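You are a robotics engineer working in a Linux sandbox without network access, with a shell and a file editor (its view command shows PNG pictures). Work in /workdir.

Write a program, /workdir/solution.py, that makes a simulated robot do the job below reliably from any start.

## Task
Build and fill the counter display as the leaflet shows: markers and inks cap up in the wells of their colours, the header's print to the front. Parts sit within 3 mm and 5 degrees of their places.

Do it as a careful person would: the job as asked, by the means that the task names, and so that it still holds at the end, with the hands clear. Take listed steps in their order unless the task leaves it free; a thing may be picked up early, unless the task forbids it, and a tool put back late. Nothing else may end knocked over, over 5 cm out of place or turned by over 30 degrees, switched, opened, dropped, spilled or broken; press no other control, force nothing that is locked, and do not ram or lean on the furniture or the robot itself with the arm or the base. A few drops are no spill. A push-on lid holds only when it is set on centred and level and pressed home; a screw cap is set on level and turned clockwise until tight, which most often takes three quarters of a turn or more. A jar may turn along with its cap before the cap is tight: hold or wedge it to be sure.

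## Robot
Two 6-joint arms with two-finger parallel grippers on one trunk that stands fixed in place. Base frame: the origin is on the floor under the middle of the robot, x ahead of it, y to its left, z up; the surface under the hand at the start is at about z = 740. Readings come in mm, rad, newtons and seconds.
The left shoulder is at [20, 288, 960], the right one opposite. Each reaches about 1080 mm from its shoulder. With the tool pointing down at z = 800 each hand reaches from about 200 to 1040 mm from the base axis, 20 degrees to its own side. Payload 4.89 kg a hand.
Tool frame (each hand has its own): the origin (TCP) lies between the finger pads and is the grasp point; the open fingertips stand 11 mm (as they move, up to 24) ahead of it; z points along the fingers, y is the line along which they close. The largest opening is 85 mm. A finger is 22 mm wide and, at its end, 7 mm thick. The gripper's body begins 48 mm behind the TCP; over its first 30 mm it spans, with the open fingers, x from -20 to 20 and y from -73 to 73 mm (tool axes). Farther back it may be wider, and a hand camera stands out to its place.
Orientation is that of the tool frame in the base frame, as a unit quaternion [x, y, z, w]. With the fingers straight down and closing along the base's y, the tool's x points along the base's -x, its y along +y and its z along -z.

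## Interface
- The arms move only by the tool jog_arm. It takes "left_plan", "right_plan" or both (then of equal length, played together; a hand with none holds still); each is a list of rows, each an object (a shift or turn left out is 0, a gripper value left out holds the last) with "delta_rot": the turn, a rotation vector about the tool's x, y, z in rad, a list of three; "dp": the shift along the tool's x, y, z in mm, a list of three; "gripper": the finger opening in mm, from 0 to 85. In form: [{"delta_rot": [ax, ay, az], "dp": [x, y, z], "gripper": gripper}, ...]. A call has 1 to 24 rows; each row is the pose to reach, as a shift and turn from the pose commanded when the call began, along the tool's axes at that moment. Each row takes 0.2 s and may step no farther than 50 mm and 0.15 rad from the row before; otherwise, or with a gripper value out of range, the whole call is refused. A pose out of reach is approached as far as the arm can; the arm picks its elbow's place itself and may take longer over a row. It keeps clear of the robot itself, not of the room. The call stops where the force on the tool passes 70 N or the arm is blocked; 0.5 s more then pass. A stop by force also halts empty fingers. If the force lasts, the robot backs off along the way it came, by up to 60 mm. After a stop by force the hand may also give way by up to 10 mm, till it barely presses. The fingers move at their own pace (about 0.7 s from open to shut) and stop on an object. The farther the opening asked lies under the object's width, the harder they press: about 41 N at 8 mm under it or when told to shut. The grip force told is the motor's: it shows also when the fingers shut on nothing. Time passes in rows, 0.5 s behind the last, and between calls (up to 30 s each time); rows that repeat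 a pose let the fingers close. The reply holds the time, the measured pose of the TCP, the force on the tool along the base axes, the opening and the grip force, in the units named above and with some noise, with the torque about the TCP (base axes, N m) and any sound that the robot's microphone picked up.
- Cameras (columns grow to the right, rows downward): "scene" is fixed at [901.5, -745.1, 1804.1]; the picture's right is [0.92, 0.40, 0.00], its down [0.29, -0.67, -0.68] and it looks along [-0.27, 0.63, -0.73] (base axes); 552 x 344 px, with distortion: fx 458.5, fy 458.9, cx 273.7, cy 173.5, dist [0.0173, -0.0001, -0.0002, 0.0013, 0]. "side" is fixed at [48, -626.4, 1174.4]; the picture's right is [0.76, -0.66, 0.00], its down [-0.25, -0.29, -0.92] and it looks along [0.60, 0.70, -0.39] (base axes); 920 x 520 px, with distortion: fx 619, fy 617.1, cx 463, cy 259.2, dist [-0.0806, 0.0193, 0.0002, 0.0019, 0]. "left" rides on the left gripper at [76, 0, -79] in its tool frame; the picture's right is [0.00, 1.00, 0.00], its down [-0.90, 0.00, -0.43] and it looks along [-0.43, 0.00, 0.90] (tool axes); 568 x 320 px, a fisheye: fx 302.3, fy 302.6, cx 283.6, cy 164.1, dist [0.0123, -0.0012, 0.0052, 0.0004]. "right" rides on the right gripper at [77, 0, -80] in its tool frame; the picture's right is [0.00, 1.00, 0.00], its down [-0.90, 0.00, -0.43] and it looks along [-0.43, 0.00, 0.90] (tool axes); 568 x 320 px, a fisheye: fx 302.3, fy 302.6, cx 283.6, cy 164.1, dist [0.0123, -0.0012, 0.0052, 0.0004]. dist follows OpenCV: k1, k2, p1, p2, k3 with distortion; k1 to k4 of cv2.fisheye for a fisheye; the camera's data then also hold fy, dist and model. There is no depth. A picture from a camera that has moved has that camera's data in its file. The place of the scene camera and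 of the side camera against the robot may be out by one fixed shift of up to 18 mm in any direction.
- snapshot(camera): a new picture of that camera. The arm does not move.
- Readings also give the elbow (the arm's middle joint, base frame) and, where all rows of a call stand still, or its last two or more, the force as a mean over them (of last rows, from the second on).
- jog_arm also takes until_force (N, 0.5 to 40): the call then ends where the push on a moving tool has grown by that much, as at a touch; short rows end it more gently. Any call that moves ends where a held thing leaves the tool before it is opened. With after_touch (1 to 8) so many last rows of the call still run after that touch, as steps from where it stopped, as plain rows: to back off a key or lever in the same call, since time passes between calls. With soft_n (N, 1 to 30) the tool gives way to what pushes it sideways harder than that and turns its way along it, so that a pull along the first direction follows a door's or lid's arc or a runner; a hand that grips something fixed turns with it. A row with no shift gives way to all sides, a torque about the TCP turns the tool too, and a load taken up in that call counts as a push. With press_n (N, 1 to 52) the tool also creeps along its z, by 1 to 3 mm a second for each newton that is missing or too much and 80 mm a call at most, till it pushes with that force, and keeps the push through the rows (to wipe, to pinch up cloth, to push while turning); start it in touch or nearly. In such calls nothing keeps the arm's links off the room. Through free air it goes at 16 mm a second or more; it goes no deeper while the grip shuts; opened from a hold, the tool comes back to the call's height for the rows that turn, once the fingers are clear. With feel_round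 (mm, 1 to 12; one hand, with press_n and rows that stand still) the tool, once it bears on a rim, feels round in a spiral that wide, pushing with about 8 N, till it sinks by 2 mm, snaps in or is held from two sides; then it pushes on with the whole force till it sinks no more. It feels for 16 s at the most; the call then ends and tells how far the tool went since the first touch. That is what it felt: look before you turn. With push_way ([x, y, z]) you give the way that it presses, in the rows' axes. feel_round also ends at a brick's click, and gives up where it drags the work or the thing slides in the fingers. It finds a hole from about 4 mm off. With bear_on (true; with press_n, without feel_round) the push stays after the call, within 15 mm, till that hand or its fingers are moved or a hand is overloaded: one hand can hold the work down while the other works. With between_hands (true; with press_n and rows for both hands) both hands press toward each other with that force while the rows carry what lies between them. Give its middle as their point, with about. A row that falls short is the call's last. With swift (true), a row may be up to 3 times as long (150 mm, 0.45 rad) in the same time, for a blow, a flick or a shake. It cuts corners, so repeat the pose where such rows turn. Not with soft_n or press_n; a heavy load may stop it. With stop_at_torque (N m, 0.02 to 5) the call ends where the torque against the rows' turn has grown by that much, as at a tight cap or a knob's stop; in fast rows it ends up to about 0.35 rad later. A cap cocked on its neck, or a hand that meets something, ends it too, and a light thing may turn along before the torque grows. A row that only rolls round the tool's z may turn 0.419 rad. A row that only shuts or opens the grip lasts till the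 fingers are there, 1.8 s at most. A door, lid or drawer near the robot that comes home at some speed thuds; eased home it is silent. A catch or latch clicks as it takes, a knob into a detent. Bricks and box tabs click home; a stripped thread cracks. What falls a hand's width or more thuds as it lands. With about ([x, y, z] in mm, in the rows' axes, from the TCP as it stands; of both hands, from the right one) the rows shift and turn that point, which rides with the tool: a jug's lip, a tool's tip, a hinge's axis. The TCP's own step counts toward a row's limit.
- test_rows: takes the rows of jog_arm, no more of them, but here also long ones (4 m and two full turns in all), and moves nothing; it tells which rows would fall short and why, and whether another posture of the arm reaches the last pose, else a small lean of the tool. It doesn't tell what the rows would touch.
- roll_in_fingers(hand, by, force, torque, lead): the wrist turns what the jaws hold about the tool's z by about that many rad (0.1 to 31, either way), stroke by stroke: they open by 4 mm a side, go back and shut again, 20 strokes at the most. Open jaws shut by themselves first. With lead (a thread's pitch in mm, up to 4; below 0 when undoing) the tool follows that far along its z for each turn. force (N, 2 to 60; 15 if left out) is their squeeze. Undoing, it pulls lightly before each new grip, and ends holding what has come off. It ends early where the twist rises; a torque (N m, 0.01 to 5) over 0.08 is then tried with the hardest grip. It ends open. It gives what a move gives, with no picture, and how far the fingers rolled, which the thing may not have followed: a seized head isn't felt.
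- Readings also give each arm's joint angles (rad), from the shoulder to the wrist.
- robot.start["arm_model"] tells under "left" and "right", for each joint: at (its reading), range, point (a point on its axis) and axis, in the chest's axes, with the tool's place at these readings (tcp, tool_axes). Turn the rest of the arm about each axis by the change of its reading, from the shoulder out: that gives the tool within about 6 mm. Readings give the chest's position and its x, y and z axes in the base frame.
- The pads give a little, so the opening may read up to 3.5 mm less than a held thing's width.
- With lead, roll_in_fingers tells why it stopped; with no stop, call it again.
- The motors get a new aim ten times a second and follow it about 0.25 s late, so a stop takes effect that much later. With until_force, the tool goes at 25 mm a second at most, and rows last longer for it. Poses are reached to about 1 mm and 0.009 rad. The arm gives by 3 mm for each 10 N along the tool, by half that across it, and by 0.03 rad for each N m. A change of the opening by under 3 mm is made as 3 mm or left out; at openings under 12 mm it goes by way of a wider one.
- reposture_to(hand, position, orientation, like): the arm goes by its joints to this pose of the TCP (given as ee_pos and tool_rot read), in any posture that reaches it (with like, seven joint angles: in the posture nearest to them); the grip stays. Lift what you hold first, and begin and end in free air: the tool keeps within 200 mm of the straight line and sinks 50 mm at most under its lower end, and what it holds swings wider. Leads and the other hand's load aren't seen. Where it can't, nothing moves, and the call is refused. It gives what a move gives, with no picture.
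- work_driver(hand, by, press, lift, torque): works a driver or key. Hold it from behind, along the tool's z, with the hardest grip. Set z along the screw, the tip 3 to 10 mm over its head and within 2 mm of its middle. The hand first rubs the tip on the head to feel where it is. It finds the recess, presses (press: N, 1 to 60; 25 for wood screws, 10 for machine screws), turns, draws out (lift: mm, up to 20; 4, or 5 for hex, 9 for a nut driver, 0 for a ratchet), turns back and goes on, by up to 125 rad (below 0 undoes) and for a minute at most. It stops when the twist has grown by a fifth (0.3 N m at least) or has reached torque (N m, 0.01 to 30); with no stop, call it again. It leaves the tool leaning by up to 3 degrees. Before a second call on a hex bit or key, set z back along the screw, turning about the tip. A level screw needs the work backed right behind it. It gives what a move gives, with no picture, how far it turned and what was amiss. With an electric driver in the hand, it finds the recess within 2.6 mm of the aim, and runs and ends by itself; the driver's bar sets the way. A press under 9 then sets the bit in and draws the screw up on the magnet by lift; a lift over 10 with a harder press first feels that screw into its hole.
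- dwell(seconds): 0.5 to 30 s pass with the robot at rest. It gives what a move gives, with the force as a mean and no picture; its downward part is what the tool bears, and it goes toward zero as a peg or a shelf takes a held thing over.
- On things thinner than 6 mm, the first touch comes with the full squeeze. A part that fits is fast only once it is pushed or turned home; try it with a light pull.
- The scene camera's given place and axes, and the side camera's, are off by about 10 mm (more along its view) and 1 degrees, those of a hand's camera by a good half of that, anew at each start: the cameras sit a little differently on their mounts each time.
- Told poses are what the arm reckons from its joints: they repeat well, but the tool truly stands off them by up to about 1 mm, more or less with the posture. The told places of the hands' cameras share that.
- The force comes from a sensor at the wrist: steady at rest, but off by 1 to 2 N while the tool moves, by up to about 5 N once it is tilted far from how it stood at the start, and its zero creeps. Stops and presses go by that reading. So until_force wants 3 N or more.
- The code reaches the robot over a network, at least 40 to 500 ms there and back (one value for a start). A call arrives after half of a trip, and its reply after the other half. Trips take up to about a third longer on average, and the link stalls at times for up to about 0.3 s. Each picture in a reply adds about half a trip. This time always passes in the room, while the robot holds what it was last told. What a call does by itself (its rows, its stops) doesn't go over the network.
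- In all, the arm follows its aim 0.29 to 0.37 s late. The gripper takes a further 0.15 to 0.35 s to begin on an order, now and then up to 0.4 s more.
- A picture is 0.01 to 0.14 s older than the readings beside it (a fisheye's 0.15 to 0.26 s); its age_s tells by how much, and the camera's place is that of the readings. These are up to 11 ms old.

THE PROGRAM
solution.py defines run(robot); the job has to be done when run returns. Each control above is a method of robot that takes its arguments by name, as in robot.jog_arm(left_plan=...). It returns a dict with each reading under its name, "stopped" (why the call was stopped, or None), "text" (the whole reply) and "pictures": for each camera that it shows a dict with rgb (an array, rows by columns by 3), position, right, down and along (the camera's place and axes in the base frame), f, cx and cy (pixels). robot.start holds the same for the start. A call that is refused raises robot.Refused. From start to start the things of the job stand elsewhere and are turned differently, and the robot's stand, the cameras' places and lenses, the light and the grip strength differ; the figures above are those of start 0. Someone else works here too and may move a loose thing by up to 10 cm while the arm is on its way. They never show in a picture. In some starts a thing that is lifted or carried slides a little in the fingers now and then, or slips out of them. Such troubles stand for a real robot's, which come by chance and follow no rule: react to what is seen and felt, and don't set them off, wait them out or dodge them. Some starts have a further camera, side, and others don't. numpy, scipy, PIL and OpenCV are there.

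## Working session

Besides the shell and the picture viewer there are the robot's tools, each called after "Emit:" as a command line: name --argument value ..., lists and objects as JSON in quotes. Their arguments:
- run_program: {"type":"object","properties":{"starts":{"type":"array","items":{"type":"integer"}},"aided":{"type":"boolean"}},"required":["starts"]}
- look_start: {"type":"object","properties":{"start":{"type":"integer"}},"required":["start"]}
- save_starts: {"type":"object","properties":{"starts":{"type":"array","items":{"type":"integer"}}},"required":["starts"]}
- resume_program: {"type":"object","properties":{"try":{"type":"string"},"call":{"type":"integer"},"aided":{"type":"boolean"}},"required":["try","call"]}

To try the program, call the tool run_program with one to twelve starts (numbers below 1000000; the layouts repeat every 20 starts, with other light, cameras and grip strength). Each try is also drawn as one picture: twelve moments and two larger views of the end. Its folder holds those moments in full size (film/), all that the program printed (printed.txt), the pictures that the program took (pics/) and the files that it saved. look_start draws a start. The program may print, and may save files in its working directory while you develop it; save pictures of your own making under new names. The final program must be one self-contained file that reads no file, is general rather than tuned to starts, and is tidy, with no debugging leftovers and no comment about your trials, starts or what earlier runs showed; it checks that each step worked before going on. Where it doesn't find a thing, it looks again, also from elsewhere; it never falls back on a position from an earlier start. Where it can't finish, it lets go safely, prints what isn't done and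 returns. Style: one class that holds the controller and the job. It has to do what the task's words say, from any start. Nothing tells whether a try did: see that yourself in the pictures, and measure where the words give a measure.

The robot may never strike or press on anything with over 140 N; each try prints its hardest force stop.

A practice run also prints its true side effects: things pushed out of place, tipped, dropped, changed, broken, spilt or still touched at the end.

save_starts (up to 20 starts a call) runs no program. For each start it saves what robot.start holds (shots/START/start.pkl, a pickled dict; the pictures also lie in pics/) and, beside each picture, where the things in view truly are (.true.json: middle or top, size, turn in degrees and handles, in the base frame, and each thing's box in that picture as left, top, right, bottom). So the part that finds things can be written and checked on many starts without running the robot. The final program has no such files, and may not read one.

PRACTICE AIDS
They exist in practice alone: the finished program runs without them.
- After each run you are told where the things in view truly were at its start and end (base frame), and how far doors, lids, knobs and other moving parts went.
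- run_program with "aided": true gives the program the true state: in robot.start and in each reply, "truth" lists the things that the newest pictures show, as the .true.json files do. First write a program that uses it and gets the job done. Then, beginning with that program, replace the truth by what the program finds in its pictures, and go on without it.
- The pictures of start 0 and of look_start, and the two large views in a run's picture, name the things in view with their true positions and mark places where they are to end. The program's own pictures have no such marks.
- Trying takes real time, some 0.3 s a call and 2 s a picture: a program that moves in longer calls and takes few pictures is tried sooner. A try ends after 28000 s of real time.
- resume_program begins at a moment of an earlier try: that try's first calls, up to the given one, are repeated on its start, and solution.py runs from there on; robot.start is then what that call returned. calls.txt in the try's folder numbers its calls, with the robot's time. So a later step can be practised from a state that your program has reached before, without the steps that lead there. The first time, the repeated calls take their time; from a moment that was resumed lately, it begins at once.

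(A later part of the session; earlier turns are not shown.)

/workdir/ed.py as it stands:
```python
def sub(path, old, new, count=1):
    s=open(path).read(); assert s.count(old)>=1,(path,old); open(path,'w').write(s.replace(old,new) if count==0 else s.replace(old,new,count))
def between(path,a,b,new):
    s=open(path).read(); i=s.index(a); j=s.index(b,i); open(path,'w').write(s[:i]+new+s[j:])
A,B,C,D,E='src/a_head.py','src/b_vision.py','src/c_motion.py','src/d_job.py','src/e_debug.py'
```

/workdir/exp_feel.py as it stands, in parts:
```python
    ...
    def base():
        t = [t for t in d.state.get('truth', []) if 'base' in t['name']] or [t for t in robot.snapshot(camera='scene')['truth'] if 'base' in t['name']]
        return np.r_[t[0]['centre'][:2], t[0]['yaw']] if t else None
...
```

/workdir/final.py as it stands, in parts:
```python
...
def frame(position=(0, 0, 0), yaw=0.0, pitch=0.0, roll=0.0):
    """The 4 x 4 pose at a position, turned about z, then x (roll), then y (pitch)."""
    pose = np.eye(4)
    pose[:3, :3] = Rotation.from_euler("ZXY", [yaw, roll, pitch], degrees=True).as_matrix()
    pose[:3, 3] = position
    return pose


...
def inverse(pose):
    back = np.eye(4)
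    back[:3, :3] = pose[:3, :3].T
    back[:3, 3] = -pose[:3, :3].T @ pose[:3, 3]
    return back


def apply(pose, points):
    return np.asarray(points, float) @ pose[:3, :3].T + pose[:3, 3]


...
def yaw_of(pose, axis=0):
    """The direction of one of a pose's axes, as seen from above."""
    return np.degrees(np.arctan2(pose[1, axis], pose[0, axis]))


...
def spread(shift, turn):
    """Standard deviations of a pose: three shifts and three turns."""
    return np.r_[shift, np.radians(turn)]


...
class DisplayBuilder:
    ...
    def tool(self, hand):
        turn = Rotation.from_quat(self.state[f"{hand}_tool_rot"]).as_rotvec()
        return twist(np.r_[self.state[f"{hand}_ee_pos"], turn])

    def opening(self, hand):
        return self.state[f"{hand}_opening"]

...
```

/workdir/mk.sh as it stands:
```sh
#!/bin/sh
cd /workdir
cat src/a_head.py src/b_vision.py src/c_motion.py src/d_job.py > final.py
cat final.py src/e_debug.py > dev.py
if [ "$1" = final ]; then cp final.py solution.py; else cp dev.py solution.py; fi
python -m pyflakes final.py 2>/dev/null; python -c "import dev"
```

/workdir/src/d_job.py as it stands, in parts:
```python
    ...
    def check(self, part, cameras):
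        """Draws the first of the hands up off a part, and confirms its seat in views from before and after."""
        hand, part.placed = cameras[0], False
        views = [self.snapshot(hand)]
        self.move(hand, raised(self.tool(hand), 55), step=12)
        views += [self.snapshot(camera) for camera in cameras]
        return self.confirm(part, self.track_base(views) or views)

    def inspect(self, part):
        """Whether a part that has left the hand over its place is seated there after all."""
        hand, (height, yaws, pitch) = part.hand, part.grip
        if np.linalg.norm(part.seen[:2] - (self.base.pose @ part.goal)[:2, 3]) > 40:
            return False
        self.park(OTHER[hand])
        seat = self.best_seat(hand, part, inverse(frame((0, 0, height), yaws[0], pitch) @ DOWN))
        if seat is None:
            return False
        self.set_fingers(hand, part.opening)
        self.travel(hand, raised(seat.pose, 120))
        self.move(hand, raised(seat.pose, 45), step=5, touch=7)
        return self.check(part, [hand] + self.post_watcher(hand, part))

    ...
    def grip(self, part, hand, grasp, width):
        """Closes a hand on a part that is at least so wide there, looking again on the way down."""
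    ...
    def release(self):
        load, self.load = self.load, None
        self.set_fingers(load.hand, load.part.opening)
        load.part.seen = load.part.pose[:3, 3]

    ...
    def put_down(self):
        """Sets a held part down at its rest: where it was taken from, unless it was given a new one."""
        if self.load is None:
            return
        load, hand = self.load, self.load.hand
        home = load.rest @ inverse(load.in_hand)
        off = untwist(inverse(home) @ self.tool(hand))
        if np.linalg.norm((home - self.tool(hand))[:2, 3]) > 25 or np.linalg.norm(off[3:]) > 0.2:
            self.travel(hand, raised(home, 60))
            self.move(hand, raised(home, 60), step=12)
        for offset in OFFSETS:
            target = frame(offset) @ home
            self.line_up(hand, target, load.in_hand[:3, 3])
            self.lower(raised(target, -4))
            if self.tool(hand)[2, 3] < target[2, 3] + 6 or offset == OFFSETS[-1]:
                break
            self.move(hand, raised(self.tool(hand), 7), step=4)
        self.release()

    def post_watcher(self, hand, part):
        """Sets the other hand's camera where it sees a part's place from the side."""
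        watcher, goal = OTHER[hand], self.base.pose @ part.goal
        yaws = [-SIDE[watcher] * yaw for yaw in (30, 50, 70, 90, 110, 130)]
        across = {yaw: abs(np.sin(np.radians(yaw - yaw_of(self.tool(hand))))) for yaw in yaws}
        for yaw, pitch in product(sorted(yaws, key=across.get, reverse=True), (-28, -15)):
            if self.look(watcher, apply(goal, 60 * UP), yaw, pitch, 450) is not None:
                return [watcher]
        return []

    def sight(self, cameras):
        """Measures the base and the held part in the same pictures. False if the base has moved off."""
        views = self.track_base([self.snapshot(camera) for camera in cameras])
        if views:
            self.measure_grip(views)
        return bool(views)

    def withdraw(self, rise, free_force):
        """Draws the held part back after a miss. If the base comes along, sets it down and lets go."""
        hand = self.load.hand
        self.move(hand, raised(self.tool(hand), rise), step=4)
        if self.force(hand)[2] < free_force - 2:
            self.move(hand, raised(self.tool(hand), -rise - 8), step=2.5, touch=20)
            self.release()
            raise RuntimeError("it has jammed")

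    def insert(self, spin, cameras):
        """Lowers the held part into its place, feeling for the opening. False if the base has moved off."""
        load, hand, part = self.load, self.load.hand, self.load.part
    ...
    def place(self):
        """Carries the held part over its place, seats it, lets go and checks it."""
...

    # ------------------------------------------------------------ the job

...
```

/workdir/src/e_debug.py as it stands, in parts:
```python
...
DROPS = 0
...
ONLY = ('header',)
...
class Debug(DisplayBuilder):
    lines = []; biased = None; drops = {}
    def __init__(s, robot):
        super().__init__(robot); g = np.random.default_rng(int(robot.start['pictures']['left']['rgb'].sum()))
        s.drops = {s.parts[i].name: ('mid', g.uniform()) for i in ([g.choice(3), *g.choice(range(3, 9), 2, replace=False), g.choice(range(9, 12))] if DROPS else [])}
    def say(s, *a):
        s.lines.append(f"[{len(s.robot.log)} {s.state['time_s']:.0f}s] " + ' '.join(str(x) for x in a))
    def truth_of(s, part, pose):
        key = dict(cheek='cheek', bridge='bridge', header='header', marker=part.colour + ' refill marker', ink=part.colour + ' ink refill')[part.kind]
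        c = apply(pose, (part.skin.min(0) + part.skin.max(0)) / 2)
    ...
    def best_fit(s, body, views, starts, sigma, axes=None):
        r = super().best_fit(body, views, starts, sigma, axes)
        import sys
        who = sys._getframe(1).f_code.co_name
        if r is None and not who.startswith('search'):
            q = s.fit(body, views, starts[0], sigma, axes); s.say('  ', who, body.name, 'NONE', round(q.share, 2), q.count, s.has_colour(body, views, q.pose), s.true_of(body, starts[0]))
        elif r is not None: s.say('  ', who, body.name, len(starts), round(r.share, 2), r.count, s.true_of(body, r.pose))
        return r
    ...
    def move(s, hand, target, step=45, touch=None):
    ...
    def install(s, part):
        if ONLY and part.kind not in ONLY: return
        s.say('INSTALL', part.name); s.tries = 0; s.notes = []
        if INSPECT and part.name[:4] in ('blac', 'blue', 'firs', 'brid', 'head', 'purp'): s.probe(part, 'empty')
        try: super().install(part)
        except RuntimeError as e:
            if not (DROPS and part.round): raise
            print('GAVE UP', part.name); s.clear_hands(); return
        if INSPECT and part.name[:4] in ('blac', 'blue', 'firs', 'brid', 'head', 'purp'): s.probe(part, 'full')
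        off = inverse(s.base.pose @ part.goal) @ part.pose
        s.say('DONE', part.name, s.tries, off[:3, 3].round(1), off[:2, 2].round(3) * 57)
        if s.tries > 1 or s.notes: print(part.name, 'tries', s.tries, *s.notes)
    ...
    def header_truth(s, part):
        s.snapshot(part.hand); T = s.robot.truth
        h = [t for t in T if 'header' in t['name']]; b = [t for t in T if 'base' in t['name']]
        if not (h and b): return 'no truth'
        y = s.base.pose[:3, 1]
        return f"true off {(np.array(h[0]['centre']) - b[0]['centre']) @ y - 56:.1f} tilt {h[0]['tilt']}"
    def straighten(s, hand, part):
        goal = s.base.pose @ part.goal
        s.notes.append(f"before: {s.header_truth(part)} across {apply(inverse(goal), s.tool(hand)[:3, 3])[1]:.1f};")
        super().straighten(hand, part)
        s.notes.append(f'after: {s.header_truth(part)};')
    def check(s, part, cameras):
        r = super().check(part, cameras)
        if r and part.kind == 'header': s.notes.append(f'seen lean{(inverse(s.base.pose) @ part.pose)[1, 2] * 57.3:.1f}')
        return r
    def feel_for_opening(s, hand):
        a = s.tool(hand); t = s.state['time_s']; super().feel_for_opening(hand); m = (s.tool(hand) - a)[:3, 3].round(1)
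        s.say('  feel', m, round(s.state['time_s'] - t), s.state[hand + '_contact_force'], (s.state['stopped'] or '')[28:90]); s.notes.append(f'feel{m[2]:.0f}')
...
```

Emit:
resume_program --try "019_start1008" --call 110 --aided true

```text
start 1008: the program ran to its end; ended at 532 s after 150 calls; force stops 0; side effects: display header is still touched; picture: runs/020_start1008/film.png
truly, at the start (base frame, mm): white display base middle [516.0, 21.0, 752.0], turned 86.0 degrees; teal side cheek middle [620.0, 345.0, 783.0], turned -90.0 degrees; teal side cheek middle [620.0, 255.0, 783.0], turned -90.0 degrees; printed header board middle [668.0, 300.0, 844.0], turned -90.0 degrees; teal marker bridge middle [480.0, 305.0, 759.0], turned -90.0 degrees; black refill marker middle [663.0, -290.0, 811.0], turned -90.0 degrees; blue refill marker middle [608.0, -345.0, 811.0], turned -90.0 degrees; green refill marker middle [608.0, -235.0, 811.0], turned -90.0 degrees; orange refill marker middle [663.0, -345.0, 811.0], turned -90.0 degrees; red refill marker middle [663.0, -235.0, 811.0], turned -90.0 degrees; purple refill marker middle [608.0, -290.0, 811.0], turned -90.0 degrees; black ink refill middle [522.0, -316.0, 777.0], turned -94.0 degrees; blue ink refill middle [530.0, -196.0, 777.0], turned -94.0 degrees; red ink refill middle [526.0, -256.0, 777.0], turned -94.0 degrees; ink bottle tray middle [526.0, -256.0, 746.0], turned -94.0 degrees; leaflet middle [891.0, -28.0, 873.0], turned -100.0 degrees
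truly, at the end (base frame, mm): white display base middle [516.0, 21.0, 752.0], turned 86.0 degrees; teal side cheek middle [620.0, 345.0, 783.0], turned -90.0 degrees; teal side cheek middle [620.0, 255.0, 783.0], turned -90.0 degrees; printed header board middle [458.0, 26.0, 846.0], turned 86.0 degrees; teal marker bridge middle [480.0, 305.0, 759.0], turned -90.0 degrees; black refill marker middle [663.0, -290.0, 811.0], turned -90.0 degrees; blue refill marker middle [608.0, -345.0, 811.0], turned -90.0 degrees; green refill marker middle [608.0, -235.0, 811.0], turned -90.0 degrees; orange refill marker middle [663.0, -345.0, 811.0], turned -90.0 degrees; red refill marker middle [663.0, -235.0, 811.0], turned -90.0 degrees; purple refill marker middle [608.0, -290.0, 811.0], turned -90.0 degrees; black ink refill middle [522.0, -316.0, 777.0], turned -94.0 degrees; blue ink refill middle [530.0, -196.0, 777.0], turned -94.0 degrees; red ink refill middle [526.0, -256.0, 777.0], turned -94.0 degrees; ink bottle tray middle [526.0, -256.0, 746.0], turned -94.0 degrees; leaflet middle [891.0, -28.0, 873.0], turned -100.0 degrees
34 2 0.8:0.1>3.2 1.8:-0.9>3.2 2.8:-0.9>-0.9 4.5:-1.9>-1.9 0.6:1.2>1.2 2.3:3.2>3.2 3.2:3.2>3.2 3.6:3.2>3.2
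34 0.5 0.4:0.1>3.2 1.8:-0.9>2.2 3.0:-1.9>-1.9 4.1:-3.8>-3.8 0.1:1.2>-2.9 1.1:1.2>1.2 3.0:3.2>3.2 3.8:3.2>3.2
12 0.5 0.4:0.1>2.2 2.2:-0.9>-0.9 2.5:-0.9>-0.9 4.2:-2.9>-0.9 0.5:1.2>1.2 2.0:3.2>2.2 2.8:2.2>2.2 4.1:3.2>2.2
```

Emit:
resume_program --try "019_start1013" --call 148 --aided true

```text
start 1013: the program ran to its end; ended at 596 s after 150 calls; force stops 0; side effects: display header is still touched; picture: runs/021_start1013/film.png
truly, at the start (base frame, mm): white display base middle [528.0, -33.0, 752.0], turned -5.0 degrees; teal side cheek middle [620.0, 395.0, 783.0], turned -90.0 degrees; teal side cheek middle [620.0, 305.0, 783.0], turned -90.0 degrees; printed header board middle [668.0, 350.0, 844.0], turned -90.0 degrees; teal marker bridge middle [480.0, 355.0, 759.0], turned -90.0 degrees; black refill marker middle [662.0, -240.0, 811.0], turned -90.0 degrees; blue refill marker middle [607.0, -295.0, 811.0], turned -90.0 degrees; green refill marker middle [607.0, -185.0, 811.0], turned -90.0 degrees; orange refill marker middle [662.0, -295.0, 811.0], turned -90.0 degrees; red refill marker middle [662.0, -185.0, 811.0], turned -90.0 degrees; purple refill marker middle [607.0, -240.0, 811.0], turned -90.0 degrees; black ink refill middle [527.0, -328.0, 777.0], turned -75.0 degrees; blue ink refill middle [495.0, -212.0, 777.0], turned -75.0 degrees; red ink refill middle [511.0, -270.0, 777.0], turned -75.0 degrees; leaflet middle [806.0, 136.0, 873.0], turned -87.0 degrees; ink bottle tray middle [511.0, -270.0, 746.0], turned -75.0 degrees
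truly, at the end (base frame, mm): white display base middle [528.0, -33.0, 752.0], turned -5.0 degrees; teal side cheek middle [620.0, 395.0, 783.0], turned -90.0 degrees; teal side cheek middle [620.0, 305.0, 783.0], turned -90.0 degrees; printed header board middle [534.0, 26.0, 846.0], turned -5.0 degrees; teal marker bridge middle [480.0, 355.0, 759.0], turned -90.0 degrees; black refill marker middle [662.0, -240.0, 811.0], turned -90.0 degrees; blue refill marker middle [607.0, -295.0, 811.0], turned -90.0 degrees; green refill marker middle [607.0, -185.0, 811.0], turned -90.0 degrees; orange refill marker middle [662.0, -295.0, 811.0], turned -90.0 degrees; red refill marker middle [662.0, -185.0, 811.0], turned -90.0 degrees; purple refill marker middle [607.0, -240.0, 811.0], turned -90.0 degrees; black ink refill middle [527.0, -328.0, 777.0], turned -75.0 degrees; blue ink refill middle [495.0, -212.0, 777.0], turned -75.0 degrees; red ink refill middle [511.0, -270.0, 777.0], turned -75.0 degrees; ink bottle tray middle [511.0, -270.0, 746.0], turned -75.0 degrees; leaflet middle [806.0, 136.0, 873.0], turned -87.0 degrees
34 2 1.3:-0.7>-2.8 2.0:-0.7>-0.7 2.9:-0.7>-0.7 3.7:-2.8>-2.8 0.8:1.3>1.3 2.0:2.3>2.3 3.1:3.3>3.3 4.6:3.3>3.3
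34 0.5 0.9:0.3>-1.8 2.0:-0.7>-0.7 2.7:-0.7>-0.7 3.9:-2.8>-2.8 0.7:1.3>-2.8 1.8:1.3>1.3 3.4:3.3>3.3 3.5:3.3>3.3
12 0.5 0.2:0.3>2.3 1.4:-0.7>2.3 3.4:-2.8>-1.8 4.1:-2.8>-1.8 1.0:1.3>1.3 1.4:1.3>1.3 3.3:4.3>2.3 3.6:4.3>3.3
```

```bash
cd /workdir && cat > e3.py <<'EOF'
from ed import *
between(D, "        self.release()\n        if part.kind == \"header\":\n            self.straighten(hand, part)", "    # ------------------------------------------------------------ the job", '''        self.release()
        if not self.accept(part, cameras):
            raise RuntimeError("it does not show in its place")

    def accept(self, part, cameras):
        """Whether the part between the open fingers is in its place. The header is also rid of its lean."""
        if self.check(part, cameras) and part.kind == "header":
            self.straighten(part, cameras)
        return part.placed

    def straighten(self, part, cameras):
        """Tips the header to and fro with the open fingers as long as it leans too far in its slot.

        Tipped right over, its foot slides to the far wall of the slot. Tipped back just past upright,
        it rests against that wall; how far that is, is learnt from which way it then leans.
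        """
        hand, goal = cameras[0], self.base.pose @ part.goal
        hold, play, past = inverse(goal) @ self.tool(hand), (self.opening(hand) - part.width) / 2, 1.7
        hold[1:3, 3] = 0, part.grip[0]
        for attempt in range(8):
            lean = np.degrees((inverse(self.base.pose) @ part.pose)[1, 2])
            if not part.placed or abs(lean) < 1.3:
                break
            past += 0.9 * np.sign(lean) * (attempt > 0)
            if not self.move(hand, goal @ hold, step=5, touch=7):
                for shift in (play + 6, -play - past, 0):
                    self.move(hand, goal @ frame((0, shift, 0)) @ hold, step=2)
            self.check(part, cameras)

''')
sub(D, "return self.check(part, [hand] + self.post_watcher(hand, part))", "return self.accept(part, [hand] + self.post_watcher(hand, part))")
between(E, "    def straighten(s, hand, part):", "    def feel_for_opening(", '''    def check(s, part, cameras):
        r = super().check(part, cameras)
        if r and part.kind == 'header': s.notes.append(f'lean{(inverse(s.base.pose) @ part.pose)[1, 2] * 57.3:.1f}/{s.header_truth(part)}')
        return r
''')
sub(E, '''f"true off {(np.array(h[0]['centre']) - b[0]['centre']) @ y - 56:.1f} tilt {h[0]['tilt']}"''', '''f"{(np.array(h[0]['centre']) - b[0]['centre']) @ y - 56:.1f}mm"''')
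EOF
python e3.py; for s in 1001 1013 1000; do grep -A12 "INSTALL header" runs/019_start$s/trace.txt | cut -c1-150; echo; done; grep -h "follow header" runs/019*/trace.txt | awk '{print $6,$7,$8,$9,$10,$11,$12,$13,$14}' | paste - - - 
```

```text
[67 83s] INSTALL header
[71 83s]   grasp left [617. 252. 926.  90.  -0.  -1.] part [619. 252. 744.] [-0.01 -0.    1.  ] flat True
[75 100s]    follow header 9 0.98 168 err [-1.5  1.7  0. ] tilt 0.7/1
[80 108s]    follow header 9 1.0 241 err [-3.3  1.7  0. ] tilt 1.5/1
[86 116s]    follow header 9 1.0 181 err [-0.4  1.7  0. ] tilt 0.4/1
[86 116s] CLEAR
[97 129s]    search header 40 0.8 502 err [-0.4  1.4  0. ] tilt 0.9/1
[101 129s]   grasp left [616. 251. 926.  90.  -0.  -1.] part [619. 252. 744.] [-0.01 -0.    1.  ] flat True
[105 139s]    follow header 9 0.98 147 err [0.7 1.4 0. ] tilt 0.9/1
[110 148s]    follow header 9 1.0 214 err [0.9 1.4 0.1] tilt 1.0/1
[113 152s]    follow header 9 1.0 186 err [1.  1.4 0.1] tilt 1.0/1
[115 155s]   push [-0.5 -0.1 -0.2]
[117 157s]    measure_grip header 1 1.0 118 err [ 0.9  1.3 -0.7] tilt 0.3/0

[66 89s] INSTALL header
[70 89s]   grasp left [667. 351. 926. -90.   0.   1.] part [669. 351. 744.] [-0.01 -0.    1.  ] flat True
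[74 103s]    follow header 9 0.99 174 err [-2.4  0.7  0.1] tilt 0.6/1
[81 115s]    follow header 9 0.95 220 err [-3.   0.7  0.1] tilt 0.8/1
[84 120s]    follow header 9 0.66 133 err [-0.3  0.7  0.1] tilt 0.4/1
[84 120s] CLEAR
[95 134s]    search header 40 0.87 556 err [ 0.3  0.7 -0. ] tilt 0.8/1
[99 134s]   grasp left [667. 351. 926. -90.  -0.   1.] part [670. 351. 744.] [-0.01  0.    1.  ] flat True
[103 143s]    follow header 9 0.99 154 err [-0.2  0.7  0. ] tilt 1.0/1
[109 153s]    follow header 9 0.88 183 err [0.3 0.7 0. ] tilt 1.0/1
[112 158s]    follow header 9 0.65 129 err [0.3 0.7 0.1] tilt 1.1/1
[114 161s]   push [0.6 0.  0.4]
[116 164s]    measure_grip header 1 0.98 118 err [ 0.3  0.4 -0. ] tilt 0.3/0

[67 86s] INSTALL header
[71 86s]   grasp left [668. 351. 926. -90.  -0.   1.] part [670. 350. 744.] [-0.01  0.    1.  ] flat True
[75 100s]    follow header 9 0.95 171 err [0.7 0.4 0.3] tilt 1.3/1
[79 107s]    follow header 9 0.97 227 err [0.9 0.4 0.2] tilt 1.4/1
[85 115s]    follow header 9 0.77 157 err [0.6 0.3 0.3] tilt 1.2/1
[87 118s]   push [-0.1  0.2  0. ]
[89 121s]    measure_grip header 1 0.83 110 err [ 0.6  0.  -0. ] tilt 0.3/0
[89 121s]    slide 0.6 [ -0.8  -0.4 182.1] y -0.36
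[99 131s]    base left 1.0 571 [553.5  16.7 739.9] -49.6
[99 131s]    base right 0.96 528 [553.1  18.3 740.2] -49.2
[99 131s]    measure_grip header 1 0.95 495 err [0.4 0.2 1.2] tilt 0.4/1
[99 131s]    measure_grip header 11 0.95 497 err [0.4 0.2 1.2] tilt 0.4/1
[99 131s]    slide -0.6 [ -0.6  -0.  180.9] y 0.18

0.95 171 err [0.7 0.4 0.3] tilt 1.3/1 	0.97 227 err [0.9 0.4 0.2] tilt 1.4/1 	0.77 157 err [0.6 0.3 0.3] tilt 1.2/1 
0.98 168 err [-1.5 1.7 0. ] tilt 0.7/1	1.0 241 err [-3.3 1.7 0. ] tilt 1.5/1	1.0 181 err [-0.4 1.7 0. ] tilt 0.4/1
0.98 147 err [0.7 1.4 0. ] tilt 0.9/1	1.0 214 err [0.9 1.4 0.1] tilt 1.0/1 	1.0 186 err [1. 1.4 0.1] tilt 1.0/1 
0.99 157 err [0.5 0.3 0. ] tilt 0.9/1	1.0 228 err [0.8 0.2 0. ] tilt 1.0/1	1.0 200 err [0.9 0.3 0.1] tilt 1.0/1 
0.99 148 err [0.1 0.8 0.1] tilt 1.5/1 	1.0 215 err [-0.6 0.8 0.2] tilt 1.3/1 	1.0 184 err [-0.7 0.8 0.3] tilt 1.4/1 
0.97 134 err [ 0.2 0.2 -0.1] tilt 0.8/1	0.99 167 err [ 0.8 0.2 -0.1] tilt 1.0/1	0.67 107 err [ 0.9 0.2 -0. ] tilt
0.97 151 err [-1.1 0.1 0. ] tilt 1.1/1	1.0 223 err [-1.3 0.1 0.1] tilt 1.1/1 	1.0 202 err [-1.1 0.1 0.2] tilt 1.1/1 
0.99 173 err [-1.8 -0.7 0.4] tilt 0.2/1 	0.79 183 err [ 2.1 -0.7 0.3] tilt 2.1/1	0.7 144 err [ 0.6 -0.7 0.4] tilt 1.1/1
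0.99 174 err [-2.4 0.7 0.1] tilt 0.6/1 	0.95 220 err [-3. 0.7 0.1] tilt 0.8/1 	0.66 133 err [-0.3 0.7 0.1] tilt 0.4/1 
0.99 154 err [-0.2 0.7 0. ] tilt 1.0/1	0.88 183 err [0.3 0.7 0. ] tilt 1.0/1	0.65 129 err [0.3 0.7 0.1] tilt 1.1/1 
0.94 165 err [-1.6 1.1 -0. ] tilt 0.5/1	0.97 195 err [-0.4 1.1 -0.1] tilt 1.1/1 	0.99 173 err [-0.3 1.1 -0. ] tilt 1.2/1
1.0 171 err [ 0.1 -0.3 0.1] tilt 0.8/1	0.98 210 err [-0.9 -0.3 0.1] tilt 0.2/1 	0.55 108 err [ 0.5 -0.3 0.1] tilt 1.0/1
0.99 119 err [-0.4 -1.7 -0.4] tilt 1.1/1 	1.0 159 err [-0.3 -1.7 -0.4] tilt 1.2/1 	1.0 119 err [-0.3 -1.7 -0.4] tilt 1.2/1 
0.91 155 err [-2.6 1.5 0.2] tilt 1.3/1 	1.0 240 err [-2.7 1.4 0.3] tilt 0.6/1 	1.0 167 err [-2.8 1.4 0.2] tilt 0.6/1 
```

```bash
cd /workdir && cat > e4.py <<'EOF'
from ed import *
between(D, "        views, starts, middle = [view], [part.pose]", "        if found is None:\n            raise RuntimeError(\"it is not where it was\")", '''        views, middle = [view], apply(part.pose, (0, 0, 0 if part.hidden else part.grip[0] / 2))
        if part.kind == "header":
            # It shows only edge-on, and it may lean either way.
            sigma = spread((0.3, 4, 0.5), (1, 0.2, 3))
        elif part.flat:
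            sigma = spread((4, 4, 0.5), (0.15, 0.15, 3))
        else:
            views, sigma = self.wide_views + views, spread((4, 4, 1.5), (2, 2, 3))
        axes = frame(middle, yaw_of(part.pose))
        found = self.best_fit(part, views, [part.pose], sigma, axes)
        if found is None and part.kind == "header":
            starts = [part.pose @ frame((0, y, 0), roll=lean) for y, lean in product((0, -2, 2), (0, -1.2, 1.2))]
            found = self.best_fit(part, views, starts, sigma, axes)
''')
EOF
python e4.py; sed -i "s/^ONLY = .*/ONLY = ()/; s/^DROPS = .*/DROPS = 4/" src/e_debug.py; grep -n "s.drops = " src/e_debug.py; cat fitlib.py; ls runs/01[678]_start1004/; grep -n "black ink" runs/017_start1004/printed.txt runs/016*/printed.txt
```

```text
30:        s.drops = {s.parts[i].name: ('mid', g.uniform()) for i in ([g.choice(3), *g.choice(range(3, 9), 2, replace=False), g.choice(range(9, 12))] if DROPS else [])}
from rep import *
def load(run):
    F=pickle.load(open(f'runs/{run}/fits.pkl','rb')); d=Debug(Replay(run)); return d,F
def setup(d,f):
    d.tint=f['tint']; d.mount=dict(f['mount']); d.base.pose=f['base']
    for p,q,a,h in zip(d.parts,f['poses'],f['placed'],f['hiddens']): p.pose=q; p.placed=a; p.hidden=h
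    for p,h in zip(d.parts,f.get('homes',[])): p.home=h
    d.leaflet=f.get('leaflet') and (hull_of(None,f['leaflet'][0]),f['leaflet'][1])
    p=d.base if f['name']=='base' else [p for p in d.parts if p.name==f['name']][0]; V=[]
    for i,P in zip(f['idx'],f['poses_v']):
        v=view_at(d,i); v.pose=P; V.append(v)
    d.load=f['load'] and Record(**dict(f['load'],part=[p for p in d.parts if p.name==f['load']['part']][0]))
    d.robot.truth=f['truth']; return p,V
def tile(ims,cols):
    while len(ims)%cols: ims.append(ims[0]*0)
    cv2.imwrite('m.png',np.vstack([np.hstack(ims[i:i+cols]) for i in range(0,len(ims),cols)]))
def show(run,ns,cols=4,sc=2,crop=(164,0,404,250),which='result',base=False):
    d,F=load(run); ims=[]
    for n in ns:
        f=[f for f in F if f['n']==n and (f['name']=='base')==base][0]; p,V=setup(d,f); pose=f[which] if f[which] is not None else f['start']
        im=draw(d,V[-1],[(p,pose)],sc,crop); cv2.putText(im,f"{n} {f['who']}",(5,im.shape[0]-8),0,0.6,(0,255,255),2); ims.append(im)
    tile(ims,cols)
if __name__=='__main__': show(sys.argv[1],list(map(int,sys.argv[2:])))
calls.txt
film
film.png
fits.pkl
log.pkl
pics
printed.txt
solution.py
trace.txt
runs/016_start116/printed.txt:10:Not done: bridge, black marker, blue marker, green marker, orange marker, red marker, purple marker, black ink, blue ink, red ink, header
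runs/016_start119/printed.txt:16:DROP black ink mid ([349.0, -232.0, 755.0], 90)
runs/016_start119/printed.txt:17:black ink: it slipped out of the fingers
runs/016_start129/printed.txt:9:Not done: bridge, black marker, blue marker, green marker, orange marker, red marker, purple marker, black ink, blue ink, red ink, header
runs/016_start131/printed.txt:11:Not done: second cheek, bridge, black marker, blue marker, green marker, orange marker, red marker, purple marker, black ink, blue ink, red ink, header
runs/016_start138/printed.txt:9:Not done: first cheek, second cheek, bridge, black marker, blue marker, green marker, orange marker, red marker, purple marker, black ink, blue ink, red ink, headergrep: runs/017_start1004/printed.txt: No such file or directory
```

```bash
cd /workdir && cat > e5.py <<'EOF'
from ed import *
sub(E, "            if not (DROPS and part.round): raise\n", "            if not DROPS: raise\n            if part.kind == 'cheek': s.skip = ('bridge',)\n")
sub(E, "        if ONLY and part.kind not in ONLY: return\n", "        if ONLY and part.kind not in ONLY or part.kind in s.skip: return\n")
sub(E, "lines = []; biased = None; drops = {}", "lines = []; biased = None; drops = {}; skip = ()")
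EOF
python e5.py && ./mk.sh
```

```text
(no output)
```

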